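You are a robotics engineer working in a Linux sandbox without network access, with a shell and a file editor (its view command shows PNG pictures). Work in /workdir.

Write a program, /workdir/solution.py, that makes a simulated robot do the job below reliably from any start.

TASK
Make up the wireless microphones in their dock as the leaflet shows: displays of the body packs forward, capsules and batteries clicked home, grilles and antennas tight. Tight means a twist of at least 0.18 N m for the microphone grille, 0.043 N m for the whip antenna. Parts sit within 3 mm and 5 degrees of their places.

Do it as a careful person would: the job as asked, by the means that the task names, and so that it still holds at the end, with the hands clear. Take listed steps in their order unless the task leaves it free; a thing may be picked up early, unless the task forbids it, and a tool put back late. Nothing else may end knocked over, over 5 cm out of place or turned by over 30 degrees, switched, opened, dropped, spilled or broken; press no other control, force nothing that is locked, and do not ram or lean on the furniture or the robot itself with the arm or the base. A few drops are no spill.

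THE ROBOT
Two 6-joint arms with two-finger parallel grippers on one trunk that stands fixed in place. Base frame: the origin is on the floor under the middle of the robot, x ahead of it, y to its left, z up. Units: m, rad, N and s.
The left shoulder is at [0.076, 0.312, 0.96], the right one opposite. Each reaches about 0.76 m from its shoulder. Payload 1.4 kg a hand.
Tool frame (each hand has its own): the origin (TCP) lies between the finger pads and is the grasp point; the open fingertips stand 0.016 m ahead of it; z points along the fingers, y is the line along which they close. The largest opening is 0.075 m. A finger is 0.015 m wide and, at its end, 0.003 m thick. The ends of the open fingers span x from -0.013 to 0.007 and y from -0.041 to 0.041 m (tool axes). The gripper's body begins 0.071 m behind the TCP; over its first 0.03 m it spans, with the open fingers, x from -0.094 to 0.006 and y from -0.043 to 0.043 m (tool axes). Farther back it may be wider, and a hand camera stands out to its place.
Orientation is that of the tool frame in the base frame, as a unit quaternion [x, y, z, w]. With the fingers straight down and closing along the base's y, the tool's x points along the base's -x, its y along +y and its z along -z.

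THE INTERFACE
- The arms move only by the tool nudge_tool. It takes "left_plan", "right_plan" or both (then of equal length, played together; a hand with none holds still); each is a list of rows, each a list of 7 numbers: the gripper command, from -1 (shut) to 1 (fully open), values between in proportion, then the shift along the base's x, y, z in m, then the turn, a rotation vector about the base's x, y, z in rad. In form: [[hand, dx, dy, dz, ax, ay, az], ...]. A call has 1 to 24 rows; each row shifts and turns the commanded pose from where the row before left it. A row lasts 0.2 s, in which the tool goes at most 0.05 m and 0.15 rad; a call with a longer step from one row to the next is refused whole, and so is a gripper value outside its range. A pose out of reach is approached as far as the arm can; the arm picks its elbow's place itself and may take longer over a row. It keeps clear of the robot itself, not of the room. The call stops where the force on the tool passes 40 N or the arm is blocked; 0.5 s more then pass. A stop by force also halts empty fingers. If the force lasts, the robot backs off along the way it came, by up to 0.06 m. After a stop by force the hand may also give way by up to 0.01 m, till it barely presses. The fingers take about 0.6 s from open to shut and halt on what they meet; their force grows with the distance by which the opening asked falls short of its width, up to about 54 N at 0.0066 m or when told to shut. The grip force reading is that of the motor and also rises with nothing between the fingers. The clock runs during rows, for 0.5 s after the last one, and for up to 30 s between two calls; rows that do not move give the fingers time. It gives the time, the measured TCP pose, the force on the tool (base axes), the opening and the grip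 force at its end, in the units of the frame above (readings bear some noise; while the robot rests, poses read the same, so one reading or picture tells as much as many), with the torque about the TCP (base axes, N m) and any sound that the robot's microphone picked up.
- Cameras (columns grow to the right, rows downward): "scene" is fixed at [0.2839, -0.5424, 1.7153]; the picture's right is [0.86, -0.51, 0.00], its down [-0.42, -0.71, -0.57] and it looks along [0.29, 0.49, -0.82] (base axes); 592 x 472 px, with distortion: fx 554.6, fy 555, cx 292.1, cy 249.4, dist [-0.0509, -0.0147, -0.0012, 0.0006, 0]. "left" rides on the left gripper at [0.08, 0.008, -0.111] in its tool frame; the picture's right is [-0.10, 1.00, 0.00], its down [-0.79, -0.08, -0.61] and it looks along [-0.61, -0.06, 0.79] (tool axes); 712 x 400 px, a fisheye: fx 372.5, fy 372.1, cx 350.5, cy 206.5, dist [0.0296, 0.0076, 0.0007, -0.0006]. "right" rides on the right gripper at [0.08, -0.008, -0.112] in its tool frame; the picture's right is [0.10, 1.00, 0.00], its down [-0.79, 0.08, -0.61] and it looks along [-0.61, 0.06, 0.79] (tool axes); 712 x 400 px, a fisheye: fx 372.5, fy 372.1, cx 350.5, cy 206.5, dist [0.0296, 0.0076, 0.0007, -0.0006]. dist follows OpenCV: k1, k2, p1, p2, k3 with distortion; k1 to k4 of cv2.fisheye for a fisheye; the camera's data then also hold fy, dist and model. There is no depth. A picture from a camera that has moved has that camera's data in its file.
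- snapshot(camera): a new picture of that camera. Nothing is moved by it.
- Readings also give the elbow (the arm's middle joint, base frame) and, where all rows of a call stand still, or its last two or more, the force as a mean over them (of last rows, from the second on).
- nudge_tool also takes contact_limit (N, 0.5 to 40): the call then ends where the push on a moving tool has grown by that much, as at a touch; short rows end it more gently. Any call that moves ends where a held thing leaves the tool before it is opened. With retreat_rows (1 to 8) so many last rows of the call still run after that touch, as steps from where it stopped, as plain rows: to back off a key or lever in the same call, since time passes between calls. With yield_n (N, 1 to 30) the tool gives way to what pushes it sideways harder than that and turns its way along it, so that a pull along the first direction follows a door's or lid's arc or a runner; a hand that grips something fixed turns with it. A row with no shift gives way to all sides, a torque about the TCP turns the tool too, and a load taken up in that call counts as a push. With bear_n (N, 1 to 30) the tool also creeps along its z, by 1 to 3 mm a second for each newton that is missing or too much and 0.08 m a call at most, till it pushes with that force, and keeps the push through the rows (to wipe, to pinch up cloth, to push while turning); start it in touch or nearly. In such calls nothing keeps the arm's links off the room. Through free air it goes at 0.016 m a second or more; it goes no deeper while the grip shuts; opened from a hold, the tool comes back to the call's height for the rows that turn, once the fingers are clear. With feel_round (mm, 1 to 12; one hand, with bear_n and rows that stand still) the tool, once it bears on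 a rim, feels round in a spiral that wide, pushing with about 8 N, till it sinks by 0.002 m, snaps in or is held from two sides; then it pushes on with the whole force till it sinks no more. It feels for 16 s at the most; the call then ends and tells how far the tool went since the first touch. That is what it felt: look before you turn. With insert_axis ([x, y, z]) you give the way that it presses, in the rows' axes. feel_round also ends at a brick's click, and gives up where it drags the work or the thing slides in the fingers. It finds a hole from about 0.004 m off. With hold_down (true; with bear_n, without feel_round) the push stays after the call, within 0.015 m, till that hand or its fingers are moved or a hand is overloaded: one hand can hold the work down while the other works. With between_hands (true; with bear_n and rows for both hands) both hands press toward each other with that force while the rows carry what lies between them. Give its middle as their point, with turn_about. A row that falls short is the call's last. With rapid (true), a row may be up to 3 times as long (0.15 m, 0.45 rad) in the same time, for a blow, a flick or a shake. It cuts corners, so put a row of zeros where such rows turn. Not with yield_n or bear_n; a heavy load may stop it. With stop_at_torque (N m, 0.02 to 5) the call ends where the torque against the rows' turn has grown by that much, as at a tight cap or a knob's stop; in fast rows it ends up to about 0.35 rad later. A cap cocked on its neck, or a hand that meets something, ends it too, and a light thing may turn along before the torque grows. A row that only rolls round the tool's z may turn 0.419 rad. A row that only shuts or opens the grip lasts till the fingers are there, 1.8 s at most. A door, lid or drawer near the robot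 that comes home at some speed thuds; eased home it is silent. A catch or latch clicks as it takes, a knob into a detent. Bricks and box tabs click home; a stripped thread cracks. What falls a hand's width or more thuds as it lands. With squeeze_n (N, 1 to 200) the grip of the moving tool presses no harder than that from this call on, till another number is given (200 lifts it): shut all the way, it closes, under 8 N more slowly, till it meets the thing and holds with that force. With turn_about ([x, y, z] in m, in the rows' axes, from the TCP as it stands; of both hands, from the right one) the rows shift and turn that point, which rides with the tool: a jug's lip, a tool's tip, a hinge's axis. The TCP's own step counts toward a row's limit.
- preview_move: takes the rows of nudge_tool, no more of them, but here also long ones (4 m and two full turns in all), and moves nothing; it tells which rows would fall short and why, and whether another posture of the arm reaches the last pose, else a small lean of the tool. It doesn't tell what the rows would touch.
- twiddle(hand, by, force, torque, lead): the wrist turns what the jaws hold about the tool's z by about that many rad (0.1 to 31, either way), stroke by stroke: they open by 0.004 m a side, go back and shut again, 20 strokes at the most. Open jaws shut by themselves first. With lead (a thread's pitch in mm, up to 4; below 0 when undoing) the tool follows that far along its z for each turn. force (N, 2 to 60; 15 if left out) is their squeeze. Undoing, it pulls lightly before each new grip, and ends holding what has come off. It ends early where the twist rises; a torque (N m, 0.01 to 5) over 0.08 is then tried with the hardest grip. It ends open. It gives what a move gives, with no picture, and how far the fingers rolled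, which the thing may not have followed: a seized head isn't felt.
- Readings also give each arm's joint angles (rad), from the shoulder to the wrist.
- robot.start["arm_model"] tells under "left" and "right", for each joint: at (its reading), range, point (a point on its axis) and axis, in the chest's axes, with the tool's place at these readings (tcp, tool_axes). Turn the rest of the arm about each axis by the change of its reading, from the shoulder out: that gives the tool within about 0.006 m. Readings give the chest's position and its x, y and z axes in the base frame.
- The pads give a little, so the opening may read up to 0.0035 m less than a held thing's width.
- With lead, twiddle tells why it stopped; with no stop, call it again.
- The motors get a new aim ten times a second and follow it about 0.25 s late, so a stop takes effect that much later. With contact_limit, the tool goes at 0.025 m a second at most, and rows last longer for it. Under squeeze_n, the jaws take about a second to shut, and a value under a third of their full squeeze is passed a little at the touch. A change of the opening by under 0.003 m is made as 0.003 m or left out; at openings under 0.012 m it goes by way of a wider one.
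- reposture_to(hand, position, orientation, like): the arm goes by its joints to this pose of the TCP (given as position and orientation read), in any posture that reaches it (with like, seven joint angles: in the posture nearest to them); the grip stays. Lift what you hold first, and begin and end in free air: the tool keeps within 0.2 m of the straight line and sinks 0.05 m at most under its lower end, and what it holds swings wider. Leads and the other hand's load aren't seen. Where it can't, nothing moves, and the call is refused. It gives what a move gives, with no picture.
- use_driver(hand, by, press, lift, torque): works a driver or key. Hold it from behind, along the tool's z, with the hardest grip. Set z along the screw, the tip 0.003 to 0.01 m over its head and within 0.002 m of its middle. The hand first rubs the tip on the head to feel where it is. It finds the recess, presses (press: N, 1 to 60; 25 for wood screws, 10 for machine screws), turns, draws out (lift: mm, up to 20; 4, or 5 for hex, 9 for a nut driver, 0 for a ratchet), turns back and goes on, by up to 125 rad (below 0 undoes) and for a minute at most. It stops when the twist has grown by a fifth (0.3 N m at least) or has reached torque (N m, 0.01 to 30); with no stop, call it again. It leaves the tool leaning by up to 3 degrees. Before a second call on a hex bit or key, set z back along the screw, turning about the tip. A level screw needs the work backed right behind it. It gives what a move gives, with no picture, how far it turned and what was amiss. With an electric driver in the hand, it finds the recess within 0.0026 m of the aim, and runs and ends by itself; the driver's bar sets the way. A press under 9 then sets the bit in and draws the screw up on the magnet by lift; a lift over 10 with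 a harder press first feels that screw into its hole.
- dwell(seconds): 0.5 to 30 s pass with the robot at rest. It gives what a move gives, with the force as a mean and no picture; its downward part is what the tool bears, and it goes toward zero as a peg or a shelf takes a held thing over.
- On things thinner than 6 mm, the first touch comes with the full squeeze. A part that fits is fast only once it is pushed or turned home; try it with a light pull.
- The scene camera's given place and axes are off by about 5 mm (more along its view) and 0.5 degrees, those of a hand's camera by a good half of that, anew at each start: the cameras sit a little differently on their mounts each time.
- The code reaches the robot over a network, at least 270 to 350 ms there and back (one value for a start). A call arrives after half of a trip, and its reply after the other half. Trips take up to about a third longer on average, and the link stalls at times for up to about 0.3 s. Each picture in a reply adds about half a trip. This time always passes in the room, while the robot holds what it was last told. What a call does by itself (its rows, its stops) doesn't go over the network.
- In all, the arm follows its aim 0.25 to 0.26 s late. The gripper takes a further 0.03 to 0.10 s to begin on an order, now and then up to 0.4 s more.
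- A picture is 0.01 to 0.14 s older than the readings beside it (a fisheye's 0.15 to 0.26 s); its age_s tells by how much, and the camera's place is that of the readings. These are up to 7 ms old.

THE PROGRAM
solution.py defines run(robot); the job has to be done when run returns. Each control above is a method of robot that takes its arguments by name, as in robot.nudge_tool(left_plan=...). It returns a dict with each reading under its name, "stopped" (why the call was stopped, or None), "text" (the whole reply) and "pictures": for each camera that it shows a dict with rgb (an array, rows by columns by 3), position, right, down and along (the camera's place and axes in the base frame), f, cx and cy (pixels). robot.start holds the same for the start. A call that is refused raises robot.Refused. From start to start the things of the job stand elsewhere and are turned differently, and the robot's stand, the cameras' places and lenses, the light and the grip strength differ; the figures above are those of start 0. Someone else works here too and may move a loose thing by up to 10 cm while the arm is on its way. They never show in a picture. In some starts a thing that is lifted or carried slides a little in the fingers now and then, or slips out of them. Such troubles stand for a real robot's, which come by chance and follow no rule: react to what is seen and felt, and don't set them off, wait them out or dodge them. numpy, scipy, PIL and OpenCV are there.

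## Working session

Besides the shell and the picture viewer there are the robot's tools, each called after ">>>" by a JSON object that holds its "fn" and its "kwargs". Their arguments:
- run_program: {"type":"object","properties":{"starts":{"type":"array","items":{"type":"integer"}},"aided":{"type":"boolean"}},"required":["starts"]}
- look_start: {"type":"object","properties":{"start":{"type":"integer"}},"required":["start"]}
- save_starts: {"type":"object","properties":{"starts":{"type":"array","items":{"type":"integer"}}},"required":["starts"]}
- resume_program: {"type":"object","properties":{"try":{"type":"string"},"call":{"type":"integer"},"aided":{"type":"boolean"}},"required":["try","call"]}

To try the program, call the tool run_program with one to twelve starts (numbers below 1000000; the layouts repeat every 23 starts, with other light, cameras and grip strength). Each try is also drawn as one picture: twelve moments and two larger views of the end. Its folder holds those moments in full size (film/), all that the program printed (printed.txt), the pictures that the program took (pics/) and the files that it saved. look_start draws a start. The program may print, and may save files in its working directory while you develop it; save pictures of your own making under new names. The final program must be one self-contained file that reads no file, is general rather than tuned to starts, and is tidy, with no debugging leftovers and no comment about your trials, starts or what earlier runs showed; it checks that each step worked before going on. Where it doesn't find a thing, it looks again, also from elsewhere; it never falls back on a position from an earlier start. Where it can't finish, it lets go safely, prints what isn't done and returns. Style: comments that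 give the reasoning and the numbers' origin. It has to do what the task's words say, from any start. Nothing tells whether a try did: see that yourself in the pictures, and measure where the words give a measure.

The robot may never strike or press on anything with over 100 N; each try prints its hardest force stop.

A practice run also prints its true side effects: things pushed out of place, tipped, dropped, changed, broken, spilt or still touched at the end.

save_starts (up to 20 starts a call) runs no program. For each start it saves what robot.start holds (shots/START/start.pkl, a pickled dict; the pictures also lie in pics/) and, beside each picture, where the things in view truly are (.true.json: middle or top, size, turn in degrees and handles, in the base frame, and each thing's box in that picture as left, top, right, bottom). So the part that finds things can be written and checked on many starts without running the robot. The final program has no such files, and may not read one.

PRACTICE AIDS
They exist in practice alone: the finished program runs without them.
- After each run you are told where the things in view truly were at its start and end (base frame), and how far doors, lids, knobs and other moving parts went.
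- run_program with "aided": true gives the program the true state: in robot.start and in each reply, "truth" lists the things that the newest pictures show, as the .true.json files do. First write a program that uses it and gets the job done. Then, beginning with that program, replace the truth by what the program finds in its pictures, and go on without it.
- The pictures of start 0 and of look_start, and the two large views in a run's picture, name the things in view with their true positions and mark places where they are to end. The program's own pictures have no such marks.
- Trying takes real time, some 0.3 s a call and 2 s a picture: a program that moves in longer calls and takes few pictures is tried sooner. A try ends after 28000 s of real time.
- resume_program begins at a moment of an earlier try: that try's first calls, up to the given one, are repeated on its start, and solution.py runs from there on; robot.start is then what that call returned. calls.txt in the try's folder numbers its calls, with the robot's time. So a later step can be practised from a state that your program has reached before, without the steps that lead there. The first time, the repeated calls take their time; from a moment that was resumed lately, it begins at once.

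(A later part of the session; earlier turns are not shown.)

```bash
cd /workdir && grep -n "d_press" dev/dry.py && wc -l src/*.py && du -sh runs
```

```text
64:def d_press(h,a,tool,point): a.robot.t+=15; put(a,a.joints(tool)); return True
68:    Hands.grip=d_grip; Fitter.press=d_press
   164 src/a_geometry.py
   227 src/b_shapes.py
   327 src/c_vision.py
   211 src/c_vision2.py
   328 src/d_arm.py
   408 src/e_sight.py
   193 src/e_world.py
   201 src/f_plan.py
   459 src/g_skills.py
   289 src/h_fitting.py
   237 src/h_making_way.py
   222 src/i_job.py
  3266 total
5.8G	runs
```

```bash
cd /workdir && sed -i 's/def d_press(h,a,tool,point):/def d_press(h,a,tool,point,travel):/' dev/dry.py && export OPENBLAS_NUM_THREADS=1 PYTHONPATH=$PYTHONPATH:dev && dev/build.sh dev/full.py && python3 dev/lint.py; (timeout 500 python3 dev/dry.py 10 > /tmp/d10.txt 2>&1 &  timeout 500 python3 dev/dry.py -f0.03 16 > /tmp/d16.txt 2>&1; wait); tail -15 /tmp/d10.txt; tail -25 /tmp/d16.txt
```

```text
L10 cpu 84 t 2097 looks 205:   relocate beige pack []
L16 cpu 110 t 2250 looks 220: 
```

```bash
cd /workdir && du -sh runs/* | sort -h | tail -40; df -h /workdir | tail -1
```

```text
11M	runs/020_start17
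12M	runs/009_start17
12M	runs/035_start17
12M	runs/039_start23
12M	runs/039_start24
12M	runs/039_start25
12M	runs/039_start26
12M	runs/039_start27
12M	runs/039_start28
12M	runs/039_start30
12M	runs/039_start31
12M	runs/039_start32
12M	runs/039_start33
12M	runs/039_start34
17M	runs/041_start50
17M	runs/041_start52
17M	runs/041_start59
17M	runs/041_start61
17M	runs/041_start62
17M	runs/041_start64
17M	runs/041_start65
17M	runs/041_start68
18M	runs/008_start17
18M	runs/032_start17
22M	runs/041_start58
30M	runs/041_start66
31M	runs/041_start60
34M	runs/041_start67
386M	runs/056_start156
390M	runs/056_start153
409M	runs/056_start147
411M	runs/056_start158
419M	runs/056_start155
434M	runs/056_start138
438M	runs/056_start160
448M	runs/056_start146
479M	runs/056_start159
520M	runs/056_start154
527M	runs/056_start148
533M	runs/056_start157
/dev/vda        252G  7.5G   74G  10% /
```

```bash
cd /workdir && rm -rf runs/056_start{138,146,148,153,155,156,158,160,154} && cp -r src dev/src_057 && cat dev/full.py
du -sh runs; free -m
```

```text
def run(robot):
    job = Job(Spy(robot)); job.work()
    builtins.print('t=%.0f calls=%d looks=%d undone=%s' % (job.world.robot.t, job.world.robot.n, LOOKS[0], [s.name for s in job.seats if not s.done]))
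1.9G	runs
               total        used        free      shared  buff/cache   available
Mem:            3984         357        3461          13         414        3627
Swap:              0           0           0
```

>>> {"fn": "run_program", "kwargs": {"starts": [161,162,163,164,165,166,167,168,169,170,171,172], "aided": true}}

```text
start 161: the program ran to its end; ended at 2962 s after 1676 calls; force stops 0; side effects: none; picture: runs/057_start161/film.png
truly, at the start (base frame, m): charging dock middle [0.701, 0.007, 0.765], turned -65.0 degrees; microphone handle middle [0.58, 0.254, 0.758], turned -97.0 degrees; red channel ring middle [0.485, 0.149, 0.748], turned -174.0 degrees; microphone handle middle [0.582, 0.323, 0.758], turned -93.0 degrees; blue channel ring middle [0.449, 0.246, 0.748], turned 101.0 degrees; black body pack middle [0.752, -0.378, 0.786], turned 175.0 degrees; beige body pack middle [0.537, -0.067, 0.786], turned 158.0 degrees; microphone capsule middle [0.464, 0.332, 0.752], turned 98.0 degrees; microphone grille middle [0.476, 0.038, 0.77], turned 42.0 degrees; microphone capsule middle [0.56, 0.097, 0.752], turned 179.0 degrees; microphone grille middle [0.531, -0.157, 0.77], turned -52.0 degrees; whip antenna middle [0.541, -0.245, 0.788], turned -82.0 degrees; slim battery middle [0.45, -0.159, 0.749], turned 22.0 degrees; whip antenna middle [0.547, -0.285, 0.788], turned -82.0 degrees; slim battery middle [0.449, -0.261, 0.749], turned -128.0 degrees; parts holder middle [0.55, -0.307, 0.75], turned -82.0 degrees
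truly, at the end (base frame, m): charging dock middle [0.702, 0.005, 0.765], turned -65.0 degrees; microphone handle middle [0.659, 0.12, 0.834], turned 42.0 degrees; red channel ring middle [0.658, 0.12, 0.893], turned -21.0 degrees; microphone handle middle [0.689, 0.05, 0.834], turned -151.0 degrees; blue channel ring middle [0.689, 0.05, 0.893], turned 55.0 degrees; black body pack middle [0.456, -0.497, 0.756], turned -156.0 degrees; beige body pack middle [0.758, -0.093, 0.796], turned -65.0 degrees; microphone grille middle [0.659, 0.12, 0.927], turned -160.0 degrees; microphone grille middle [0.689, 0.05, 0.927], turned -140.0 degrees; whip antenna middle [0.541, -0.245, 0.788], turned -82.0 degrees; slim battery middle [0.752, -0.086, 0.817], turned 115.0 degrees; whip antenna middle [0.765, -0.114, 0.876], turned -124.0 degrees; slim battery middle [0.449, -0.261, 0.749], turned -128.0 degrees
t=2962 calls=1676 looks=245 undone=['CH3 black pack', 'CH3 antenna', 'CH3 battery']

start 162: the program ran to its end; ended at 2858 s after 1664 calls; force stops 0; side effects: none; picture: runs/057_start162/film.png
truly, at the start (base frame, m): charging dock middle [0.558, -0.013, 0.765], turned 110.0 degrees; microphone handle middle [0.45, 0.206, 0.758], turned -81.0 degrees; red channel ring middle [0.338, 0.135, 0.748], turned 65.0 degrees; microphone handle middle [0.424, 0.291, 0.758], turned -85.0 degrees; blue channel ring middle [0.371, -0.037, 0.748], turned -72.0 degrees; black body pack middle [0.561, -0.435, 0.786], turned 71.0 degrees; beige body pack middle [0.291, -0.443, 0.786], turned -87.0 degrees; microphone capsule middle [0.451, -0.263, 0.752], turned -132.0 degrees; microphone grille middle [0.458, -0.44, 0.77], turned -142.0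 degrees; microphone capsule middle [0.33, 0.058, 0.752], turned -39.0 degrees; microphone grille middle [0.355, -0.173, 0.77], turned -31.0 degrees; whip antenna middle [0.38, -0.276, 0.788], turned -90.0 degrees; slim battery middle [0.629, -0.251, 0.749], turned -96.0 degrees; whip antenna middle [0.38, -0.316, 0.788], turned -90.0 degrees; slim battery middle [0.528, -0.249, 0.749], turned -9.0 degrees; parts holder middle [0.38, -0.338, 0.75], turned -90.0 degrees
truly, at the end (base frame, m): charging dock middle [0.558, -0.012, 0.765], turned 110.0 degrees; microphone handle middle [0.592, -0.13, 0.834], turned -15.0 degrees; red channel ring middle [0.591, -0.13, 0.893], turned 128.0 degrees; microphone handle middle [0.566, -0.058, 0.834], turned -106.0 degrees; blue channel ring middle [0.567, -0.058, 0.893], turned -19.0 degrees; black body pack middle [0.539, 0.014, 0.796], turned 110.0 degrees; beige body pack middle [0.51, 0.09, 0.796], turned 110.0 degrees; microphone grille middle [0.566, -0.058, 0.927], turned -118.0 degrees; microphone grille middle [0.592, -0.13, 0.927], turned 1.0 degrees; whip antenna middle [0.533, 0.035, 0.876], turned -40.0 degrees; slim battery middle [0.515, 0.082, 0.817], turned 110.0 degrees; whip antenna middle [0.505, 0.111, 0.876], turned -40.0 degrees; slim battery middle [0.543, 0.006, 0.818], turned 110.0 degrees; parts holder middle [0.38, -0.338, 0.75], turned -90.0 degrees
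t=2858 calls=1664 looks=285 undone=[]

start 163: the program ran to its end; ended at 2953 s after 1717 calls; force stops 0; side effects: none; picture: runs/057_start163/film.png
truly, at the start (base frame, m): charging dock middle [0.59, 0.06, 0.765], turned -90.0 degrees; microphone handle middle [0.564, 0.298, 0.758], turned -88.0 degrees; red channel ring middle [0.718, 0.011, 0.748], turned 158.0 degrees; microphone handle middle [0.519, 0.397, 0.758], turned -81.0 degrees; blue channel ring middle [0.455, 0.032, 0.748], turned -74.0 degrees; black body pack middle [0.473, -0.136, 0.786], turned 44.0 degrees; beige body pack middle [0.673, -0.353, 0.786], turned -172.0 degrees; microphone capsule middle [0.398, 0.265, 0.752], turned -59.0 degrees; microphone grille middle [0.483, 0.099, 0.77], turned 19.0 degrees; microphone capsule middle [0.389, 0.088, 0.752], turned 58.0 degrees; microphone grille middle [0.499, 0.217, 0.77], turned 88.0 degrees; whip antenna middle [0.594, -0.179, 0.788], turned -89.0 degrees; slim battery middle [0.438, -0.272, 0.749], turned 68.0 degrees; whip antenna middle [0.594, -0.219, 0.788], turned -89.0 degrees; slim battery middle [0.411, -0.051, 0.749], turned 40.0 degrees
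truly, at the end (base frame, m): charging dock middle [0.573, 0.206, 0.765], turned -92.0 degrees; microphone handle middle [0.586, 0.328, 0.834], turned -144.0 degrees; microphone handle middle [0.582, 0.252, 0.834], turned -162.0 degrees; blue channel ring middle [0.582, 0.252, 0.893], turned -102.0 degrees; black body pack middle [0.581, 0.176, 0.796], turned -92.0 degrees; beige body pack middle [0.578, 0.094, 0.796], turned -93.0 degrees; microphone grille middle [0.582, 0.252, 0.927], turned -22.0 degrees; microphone grille middle [0.586, 0.328, 0.927], turned 50.0 degrees; whip antenna middle [0.578, 0.154, 0.876], turned -23.0 degrees; slim battery middle [0.576, 0.103, 0.817], turned 87.0 degrees; whip antenna middle [0.574, 0.072, 0.876], turned -43.0 degrees; slim battery middle [0.579, 0.185, 0.817], turned 87.0 degrees
t=2953 calls=1717 looks=269 undone=[]

start 164: the program ran to its end; ended at 3061 s after 1863 calls; force stops 0; side effects: none; picture: runs/057_start164/film.png
truly, at the start (base frame, m): charging dock middle [0.642, 0.121, 0.765], turned 86.0 degrees; microphone handle middle [0.46, 0.366, 0.758], turned -86.0 degrees; red channel ring middle [0.51, 0.25, 0.748], turned 64.0 degrees; microphone handle middle [0.556, 0.433, 0.758], turned -90.0 degrees; blue channel ring middle [0.404, 0.129, 0.748], turned -90.0 degrees; black body pack middle [0.47, -0.362, 0.786], turned 95.0 degrees; beige body pack middle [0.506, -0.11, 0.786], turned -92.0 degrees; microphone capsule middle [0.36, 0.279, 0.752], turned 128.0 degrees; microphone grille middle [0.501, 0.149, 0.77], turned -154.0 degrees; microphone capsule middle [0.638, -0.118, 0.752], turned -93.0 degrees; microphone grille middle [0.512, 0.039, 0.77], turned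 -79.0 degrees; whip antenna middle [0.43, -0.126, 0.788], turned -90.0 degrees; slim battery middle [0.373, 0.039, 0.749], turned -54.0 degrees; whip antenna middle [0.43, -0.166, 0.788], turned -90.0 degrees; slim battery middle [0.352, -0.103, 0.749], turned -136.0 degrees; parts holder middle [0.43, -0.188, 0.75], turned -90.0 degrees
truly, at the end (base frame, m): charging dock middle [0.64, 0.122, 0.765], turned 85.0 degrees; microphone handle middle [0.623, 0.001, 0.834], turned -9.0 degrees; red channel ring middle [0.623, 0.0, 0.893], turned 92.0 degrees; microphone handle middle [0.629, 0.077, 0.834], turned 20.0 degrees; blue channel ring middle [0.629, 0.077, 0.893], turned 10.0 degrees; black body pack middle [0.632, 0.153, 0.796], turned 84.0 degrees; beige body pack middle [0.639, 0.235, 0.796], turned 84.0 degrees; microphone grille middle [0.629, 0.077, 0.927], turned -66.0 degrees; microphone grille middle [0.623, 0.001, 0.927], turned -47.0 degrees; whip antenna middle [0.637, 0.175, 0.876], turned -35.0 degrees; slim battery middle [0.633, 0.144, 0.817], turned 84.0 degrees; whip antenna middle [0.643, 0.256, 0.876], turned -23.0 degrees; slim battery middle [0.64, 0.226, 0.818], turned 84.0 degrees
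t=3061 calls=1863 looks=343 undone=[]

start 165: the program ran to its end; ended at 4336 s after 2795 calls; force stops 0; side effects: none; picture: runs/057_start165/film.png
truly, at the start (base frame, m): charging dock middle [0.561, 0.292, 0.765], turned 9.0 degrees; microphone handle middle [0.511, 0.409, 0.758], turned -88.0 degrees; red channel ring middle [0.585, 0.532, 0.748], turned 86.0 degrees; microphone handle middle [0.491, 0.476, 0.758], turned -93.0 degrees; blue channel ring middle [0.461, -0.004, 0.748], turned 73.0 degrees; black body pack middle [0.398, -0.281, 0.786], turned -139.0 degrees; beige body pack middle [0.552, 0.041, 0.786], turned 100.0 degrees; microphone capsule middle [0.416, 0.08, 0.752], turned -6.0 degrees; microphone grille middle [0.625, 0.164, 0.77], turned 43.0 degrees; microphone capsule middle [0.483, 0.127, 0.752], turned -147.0 degrees; microphone grille middle [0.686, 0.063, 0.77], turned 79.0 degrees; whip antenna middle [0.519, -0.074, 0.788], turned -106.0 degrees; slim battery middle [0.497, -0.314, 0.749], turned -37.0 degrees; whip antenna middle [0.507, -0.113, 0.788], turned -106.0 degrees; slim battery middle [0.357, -0.108, 0.749], turned -76.0 degrees; parts holder middle [0.501, -0.134, 0.75], turned -106.0 degrees
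truly, at the end (base frame, m): charging dock middle [0.517, 0.194, 0.765], turned -24.0 degrees; microphone handle middle [0.41, 0.251, 0.834], turned -54.0 degrees; red channel ring middle [0.41, 0.251, 0.893], turned 36.0 degrees; microphone handle middle [0.478, 0.219, 0.834], turned 113.0 degrees; blue channel ring middle [0.479, 0.219, 0.893], turned -118.0 degrees; black body pack middle [0.667, -0.448, 0.787], turned -100.0 degrees; beige body pack middle [0.624, 0.157, 0.796], turned -25.0 degrees; microphone grille middle [0.478, 0.219, 0.927], turned 162.0 degrees; microphone capsule middle [0.41, 0.251, 0.921], turned 93.0 degrees; microphone grille middle [0.686, 0.063, 0.77], turned 79.0 degrees; whip antenna middle [0.643, 0.146, 0.876], turned -46.0 degrees; slim battery middle [0.497, -0.314, 0.749], turned -37.0 degrees; whip antenna middle [0.507, -0.112, 0.788], turned -106.0 degrees; slim battery middle [0.615, 0.159, 0.817], turned 155.0 degrees
t=4336 calls=2795 looks=527 undone=['CH1 capsule', 'CH1 grille', 'CH3 black pack', 'CH3 antenna', 'CH3 battery']

start 166: the program ran to its end; ended at 2665 s after 1590 calls; force stops 0; side effects: none; picture: runs/057_start166/film.png
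truly, at the start (base frame, m): charging dock middle [0.577, -0.155, 0.765], turned -88.0 degrees; microphone handle middle [0.49, 0.101, 0.758], turned -96.0 degrees; red channel ring middle [0.476, 0.031, 0.748], turned -40.0 degrees; microphone handle middle [0.53, 0.208, 0.758], turned -125.0 degrees; blue channel ring middle [0.479, -0.063, 0.748], turned 160.0 degrees; black body pack middle [0.392, -0.173, 0.786], turned 104.0 degrees; beige body pack middle [0.417, -0.297, 0.786], turned 96.0 degrees; microphone capsule middle [0.476, -0.161, 0.752], turned -42.0 degrees; microphone grille middle [0.476, -0.227, 0.77], turned -88.0 degrees; microphone capsule middle [0.63, 0.056, 0.752], turned -65.0 degrees; microphone grille middle [0.693, -0.547, 0.77], turned 6.0 degrees; whip antenna middle [0.48, -0.376, 0.788], turned -90.0 degrees; slim battery middle [0.54, -0.502, 0.773], turned -127.0 degrees; whip antenna middle [0.48, -0.416, 0.788], turned -90.0 degrees; slim battery middle [0.405, -0.406, 0.749], turned 46.0 degrees; parts holder middle [0.48, -0.438, 0.75], turned -90.0 degrees
truly, at the end (base frame, m): charging dock middle [0.577, -0.157, 0.765], turned -88.0 degrees; microphone handle middle [0.58, -0.035, 0.834], turned -159.0 degrees; red channel ring middle [0.58, -0.035, 0.893], turned -93.0 degrees; microphone handle middle [0.583, -0.111, 0.834], turned -171.0 degrees; blue channel ring middle [0.582, -0.111, 0.893], turned 100.0 degrees; black body pack middle [0.588, -0.187, 0.796], turned -88.0 degrees; beige body pack middle [0.591, -0.269, 0.796], turned -88.0 degrees; microphone grille middle [0.58, -0.035, 0.927], turned -83.0 degrees; microphone grille middle [0.583, -0.111, 0.927], turned -12.0 degrees; whip antenna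 middle [0.587, -0.209, 0.876], turned -48.0 degrees; slim battery middle [0.589, -0.26, 0.818], turned -88.0 degrees; whip antenna middle [0.59, -0.291, 0.876], turned -57.0 degrees; slim battery middle [0.585, -0.178, 0.818], turned 92.0 degrees; parts holder middle [0.48, -0.438, 0.75], turned -90.0 degrees
t=2665 calls=1590 looks=262 undone=[]

start 167: the program ran to its end; ended at 2711 s after 1604 calls; force stops 0; side effects: none; picture: runs/057_start167/film.png
truly, at the start (base frame, m): charging dock middle [0.583, 0.03, 0.765], turned -74.0 degrees; microphone handle middle [0.46, 0.257, 0.758], turned -81.0 degrees; red channel ring middle [0.444, -0.122, 0.748], turned 129.0 degrees; microphone handle middle [0.522, 0.374, 0.758], turned -117.0 degrees; blue channel ring middle [0.374, 0.156, 0.748], turned 8.0 degrees; black body pack middle [0.36, -0.289, 0.786], turned 108.0 degrees; beige body pack middle [0.52, -0.373, 0.786], turned -153.0 degrees; microphone capsule middle [0.411, 0.044, 0.752], turned -65.0 degrees; microphone grille middle [0.542, -0.206, 0.77], turned -169.0 degrees; microphone capsule middle [0.363, 0.06, 0.752], turned 179.0 degrees; microphone grille middle [0.353, -0.207, 0.77], turned 176.0 degrees; whip antenna middle [0.43, -0.226, 0.788], turned -90.0 degrees; slim battery middle [0.644, -0.193, 0.749], turned -41.0 degrees; whip antenna middle [0.43, -0.266, 0.788], turned -90.0 degrees; slim battery middle [0.608, -0.288, 0.749], turned 89.0 degrees; parts holder middle [0.43, -0.288, 0.75], turned -90.0 degrees
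truly, at the end (base frame, m): charging dock middle [0.584, 0.028, 0.765], turned -74.0 degrees; microphone handle middle [0.557, 0.148, 0.834], turned -28.0 degrees; red channel ring middle [0.558, 0.148, 0.893], turned -138.0 degrees; microphone handle middle [0.579, 0.076, 0.834], turned -105.0 degrees; blue channel ring middle [0.579, 0.076, 0.893], turned -16.0 degrees; black body pack middle [0.602, 0.002, 0.796], turned -74.0 degrees; beige body pack middle [0.624, -0.077, 0.796], turned -74.0 degrees; microphone grille middle [0.557, 0.148, 0.927], turned -92.0 degrees; microphone grille middle [0.579, 0.076, 0.927], turned 137.0 degrees; whip antenna middle [0.606, -0.019, 0.876], turned -22.0 degrees; slim battery middle [0.597, 0.01, 0.817], turned 106.0 degrees; whip antenna middle [0.628, -0.098, 0.876], turned -15.0 degrees; slim battery middle [0.62, -0.068, 0.817], turned 106.0 degrees; parts holder middle [0.43, -0.286, 0.75], turned -90.0 degrees
t=2711 calls=1604 looks=265 undone=[]

start 168: the program ran to its end; ended at 2875 s after 1688 calls; force stops 0; side effects: none; picture: runs/057_start168/film.png
truly, at the start (base frame, m): charging dock middle [0.627, -0.04, 0.765], turned 87.0 degrees; microphone handle middle [0.558, 0.201, 0.758], turned -88.0 degrees; red channel ring middle [0.371, 0.216, 0.748], turned 151.0 degrees; microphone handle middle [0.521, 0.294, 0.758], turned -94.0 degrees; blue channel ring middle [0.405, 0.149, 0.748], turned 81.0 degrees; black body pack middle [0.531, -0.407, 0.786], turned 73.0 degrees; beige body pack middle [0.356, -0.378, 0.786], turned 125.0 degrees; microphone capsule middle [0.357, -0.028, 0.752], turned -31.0 degrees; microphone grille middle [0.461, -0.199, 0.77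], turned -8.0 degrees; microphone capsule middle [0.416, -0.116, 0.752], turned -9.0 degrees; microphone grille middle [0.665, -0.455, 0.77], turned 77.0 degrees; whip antenna middle [0.43, -0.276, 0.788], turned -90.0 degrees; slim battery middle [0.483, -0.287, 0.773], turned -59.0 degrees; whip antenna middle [0.43, -0.316, 0.788], turned -90.0 degrees; slim battery middle [0.616, -0.28, 0.749], turned -12.0 degrees; parts holder middle [0.43, -0.338, 0.75], turned -90.0 degrees
truly, at the end (base frame, m): charging dock middle [0.584, -0.038, 0.765], turned 101.0 degrees; microphone handle middle [0.6, -0.16, 0.834], turned -12.0 degrees; red channel ring middle [0.6, -0.16, 0.893], turned -132.0 degrees; microphone handle middle [0.585, -0.085, 0.834], turned -83.0 degrees; blue channel ring middle [0.585, -0.085, 0.893], turned 88.0 degrees; black body pack middle [0.569, -0.01, 0.796], turned 101.0 degrees; beige body pack middle [0.552, 0.071, 0.796], turned 99.0 degrees; microphone grille middle [0.6, -0.16, 0.927], turned 98.0 degrees; microphone grille middle [0.585, -0.085, 0.927], turned 82.0 degrees; whip antenna middle [0.567, 0.012, 0.876], turned -49.0 degrees; slim battery middle [0.556, 0.062, 0.817], turned -81.0 degrees; whip antenna middle [0.551, 0.093, 0.876], turned -76.0 degrees; slim battery middle [0.572, -0.018, 0.818], turned 101.0 degrees; parts holder middle [0.429, -0.337, 0.75], turned -89.0 degrees
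t=2875 calls=1688 looks=257 undone=[]

start 169: the program ran to its end; ended at 3096 s after 1779 calls; force stops 0; side effects: none; picture: runs/057_start169/film.png
truly, at the start (base frame, m): charging dock middle [0.69, -0.066, 0.765], turned 95.0 degrees; microphone handle middle [0.677, 0.253, 0.758], turned -79.0 degrees; red channel ring middle [0.486, 0.202, 0.748], turned -66.0 degrees; microphone handle middle [0.518, 0.403, 0.758], turned -121.0 degrees; blue channel ring middle [0.411, 0.161, 0.748], turned 126.0 degrees; black body pack middle [0.643, -0.347, 0.786], turned -126.0 degrees; beige body pack middle [0.499, -0.093, 0.786], turned 14.0 degrees; microphone capsule middle [0.586, -0.07, 0.752], turned 9.0 degrees; microphone grille middle [0.635, 0.167, 0.77], turned 143.0 degrees; microphone capsule middle [0.411, -0.144, 0.752], turned -142.0 degrees; microphone grille middle [0.507, 0.075, 0.77], turned 93.0 degrees; whip antenna middle [0.48, -0.176, 0.788], turned -90.0 degrees; slim battery middle [0.567, -0.237, 0.749], turned -4.0 degrees; whip antenna middle [0.48, -0.216, 0.788], turned -90.0 degrees; slim battery middle [0.4, -0.253, 0.749], turned 19.0 degrees; parts holder middle [0.48, -0.238, 0.75], turned -90.0 degrees
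truly, at the end (base frame, m): charging dock middle [0.688, -0.063, 0.765], turned 95.0 degrees; microphone handle middle [0.691, -0.185, 0.834], turned -25.0 degrees; red channel ring middle [0.691, -0.185, 0.893], turned -71.0 degrees; microphone handle middle [0.684, -0.11, 0.834], turned -55.0 degrees; blue channel ring middle [0.684, -0.11, 0.893], turned 156.0 degrees; black body pack middle [0.675, -0.034, 0.796], turned 93.0 degrees; beige body pack middle [0.669, 0.047, 0.796], turned 95.0 degrees; microphone grille middle [0.684, -0.11, 0.927], turned 134.0 degrees; microphone grille middle [0.691, -0.185, 0.927], turned 81.0 degrees; whip antenna middle [0.676, -0.012, 0.876], turned -57.0 degrees; slim battery middle [0.678, -0.043, 0.817], turned 93.0 degrees; whip antenna middle [0.669, 0.07, 0.876], turned -45.0 degrees; slim battery middle [0.672, 0.039, 0.818], turned 95.0 degrees
t=3096 calls=1779 looks=263 undone=[]

start 170: the program ran to its end; ended at 2750 s after 1585 calls; force stops 0; side effects: none; picture: runs/057_start170/film.png
truly, at the start (base frame, m): charging dock middle [0.594, 0.019, 0.765], turned -78.0 degrees; microphone handle middle [0.524, 0.227, 0.758], turned -86.0 degrees; red channel ring middle [0.362, 0.027, 0.748], turned -68.0 degrees; microphone handle middle [0.42, 0.345, 0.758], turned -83.0 degrees; blue channel ring middle [0.39, 0.179, 0.748], turned -111.0 degrees; black body pack middle [0.435, -0.432, 0.786], turned -159.0 degrees; beige body pack middle [0.671, -0.28, 0.786], turned -172.0 degrees; microphone capsule middle [0.421, 0.037, 0.752], turned 17.0 degrees; microphone grille middle [0.357, -0.152, 0.77], turned -20.0 degrees; microphone capsule middle [0.479, -0.045, 0.752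], turned 175.0 degrees; microphone grille middle [0.468, 0.095, 0.77], turned 3.0 degrees; whip antenna middle [0.441, -0.152, 0.788], turned -89.0 degrees; slim battery middle [0.576, -0.205, 0.749], turned 152.0 degrees; whip antenna middle [0.442, -0.192, 0.788], turned -89.0 degrees; slim battery middle [0.366, -0.324, 0.749], turned 160.0 degrees; parts holder middle [0.443, -0.214, 0.75], turned -89.0 degrees
truly, at the end (base frame, m): charging dock middle [0.594, 0.018, 0.765], turned -78.0 degrees; microphone handle middle [0.577, 0.139, 0.834], turned -146.0 degrees; red channel ring middle [0.578, 0.139, 0.893], turned -90.0 degrees; microphone handle middle [0.592, 0.064, 0.834], turned 26.0 degrees; blue channel ring middle [0.592, 0.065, 0.893], turned -45.0 degrees; black body pack middle [0.61, -0.009, 0.796], turned -79.0 degrees; beige body pack middle [0.627, -0.09, 0.796], turned -78.0 degrees; microphone grille middle [0.592, 0.064, 0.927], turned 59.0 degrees; microphone grille middle [0.577, 0.139, 0.927], turned -37.0 degrees; whip antenna middle [0.612, -0.031, 0.876], turned -39.0 degrees; slim battery middle [0.606, -0.001, 0.817], turned 101.0 degrees; whip antenna middle [0.629, -0.112, 0.876], turned -97.0 degrees; slim battery middle [0.623, -0.082, 0.817], turned 102.0 degrees
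t=2749 calls=1585 looks=263 undone=[]

start 171: the program ran to its end; ended at 2887 s after 1606 calls; force stops 0; side effects: none; picture: runs/057_start171/film.png
truly, at the start (base frame, m): charging dock middle [0.621, -0.055, 0.765], turned -78.0 degrees; microphone handle middle [0.491, 0.155, 0.758], turned -87.0 degrees; red channel ring middle [0.356, 0.215, 0.748], turned -162.0 degrees; microphone handle middle [0.524, 0.266, 0.758], turned -98.0 degrees; blue channel ring middle [0.373, -0.008, 0.748], turned 79.0 degrees; black body pack middle [0.623, -0.322, 0.786], turned -32.0 degrees; beige body pack middle [0.504, -0.131, 0.786], turned -88.0 degrees; microphone capsule middle [0.356, 0.094, 0.752], turned 89.0 degrees; microphone grille middle [0.399, -0.141, 0.77], turned -8.0 degrees; microphone capsule middle [0.374, -0.243, 0.752], turned -33.0 degrees; microphone grille middle [0.483, 0.017, 0.77], turned 13.0 degrees; whip antenna middle [0.408, -0.348, 0.788], turned -90.0 degrees; slim battery middle [0.479, -0.252, 0.749], turned -169.0 degrees; whip antenna middle [0.408, -0.388, 0.788], turned -90.0 degrees; slim battery middle [0.613, -0.544, 0.749], turned 6.0 degrees; parts holder middle [0.409, -0.41, 0.75], turned -90.0 degrees
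truly, at the end (base frame, m): charging dock middle [0.621, -0.057, 0.765], turned -78.0 degrees; microphone handle middle [0.603, 0.065, 0.834], turned 102.0 degrees; red channel ring middle [0.603, 0.065, 0.893], turned 54.0 degrees; microphone handle middle [0.618, -0.01, 0.834], turned -72.0 degrees; blue channel ring middle [0.619, -0.01, 0.893], turned 115.0 degrees; black body pack middle [0.637, -0.084, 0.796], turned -78.0 degrees; beige body pack middle [0.654, -0.164, 0.796], turned -78.0 degrees; microphone grille middle [0.618, -0.01, 0.927], turned 58.0 degrees; microphone grille middle [0.603, 0.065, 0.927], turned -102.0 degrees; whip antenna middle [0.639, -0.106, 0.876], turned -7.0 degrees; slim battery middle [0.633, -0.076, 0.818], turned 102.0 degrees; whip antenna middle [0.656, -0.186, 0.876], turned -7.0 degrees; slim battery middle [0.65, -0.156, 0.817], turned 102.0 degrees; parts holder middle [0.41, -0.41, 0.75], turned -90.0 degrees
t=2887 calls=1606 looks=254 undone=[]

start 172: the program ran to its end; ended at 2741 s after 1607 calls; force stops 0; side effects: none; picture: runs/057_start172/film.png
truly, at the start (base frame, m): charging dock middle [0.607, -0.054, 0.765], turned -98.0 degrees; microphone handle middle [0.518, 0.161, 0.758], turned -96.0 degrees; red channel ring middle [0.456, 0.007, 0.748], turned -72.0 degrees; microphone handle middle [0.53, 0.272, 0.758], turned -127.0 degrees; blue channel ring middle [0.358, 0.079, 0.748], turned -112.0 degrees; black body pack middle [0.525, -0.508, 0.786], turned -40.0 degrees; beige body pack middle [0.653, -0.322, 0.786], turned 32.0 degrees; microphone capsule middle [0.437, -0.224, 0.752], turned 12.0 degrees; microphone grille middle [0.336, -0.262, 0.77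], turned -118.0 degrees; microphone capsule middle [0.544, -0.269, 0.752], turned 26.0 degrees; microphone grille middle [0.414, -0.134, 0.77], turned 75.0 degrees; whip antenna middle [0.43, -0.326, 0.788], turned -90.0 degrees; slim battery middle [0.36, -0.353, 0.749], turned -145.0 degrees; whip antenna middle [0.43, -0.366, 0.788], turned -90.0 degrees; slim battery middle [0.648, -0.442, 0.749], turned 7.0 degrees; parts holder middle [0.43, -0.388, 0.75], turned -90.0 degrees
truly, at the end (base frame, m): charging dock middle [0.606, -0.056, 0.765], turned -98.0 degrees; microphone handle middle [0.632, 0.064, 0.834], turned 129.0 degrees; red channel ring middle [0.631, 0.064, 0.893], turned -176.0 degrees; microphone handle middle [0.62, -0.011, 0.834], turned -52.0 degrees; blue channel ring middle [0.621, -0.011, 0.893], turned -106.0 degrees; black body pack middle [0.612, -0.087, 0.796], turned -98.0 degrees; beige body pack middle [0.6, -0.168, 0.796], turned -98.0 degrees; microphone grille middle [0.62, -0.011, 0.927], turned -46.0 degrees; microphone grille middle [0.632, 0.064, 0.927], turned -15.0 degrees; whip antenna middle [0.607, -0.109, 0.876], turned -19.0 degrees; slim battery middle [0.599, -0.159, 0.818], turned 82.0 degrees; whip antenna middle [0.594, -0.189, 0.876], turned -30.0 degrees; slim battery middle [0.611, -0.078, 0.817], turned 82.0 degrees; parts holder middle [0.43, -0.388, 0.75], turned -90.0 degrees
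t=2741 calls=1607 looks=261 undone=[]
```

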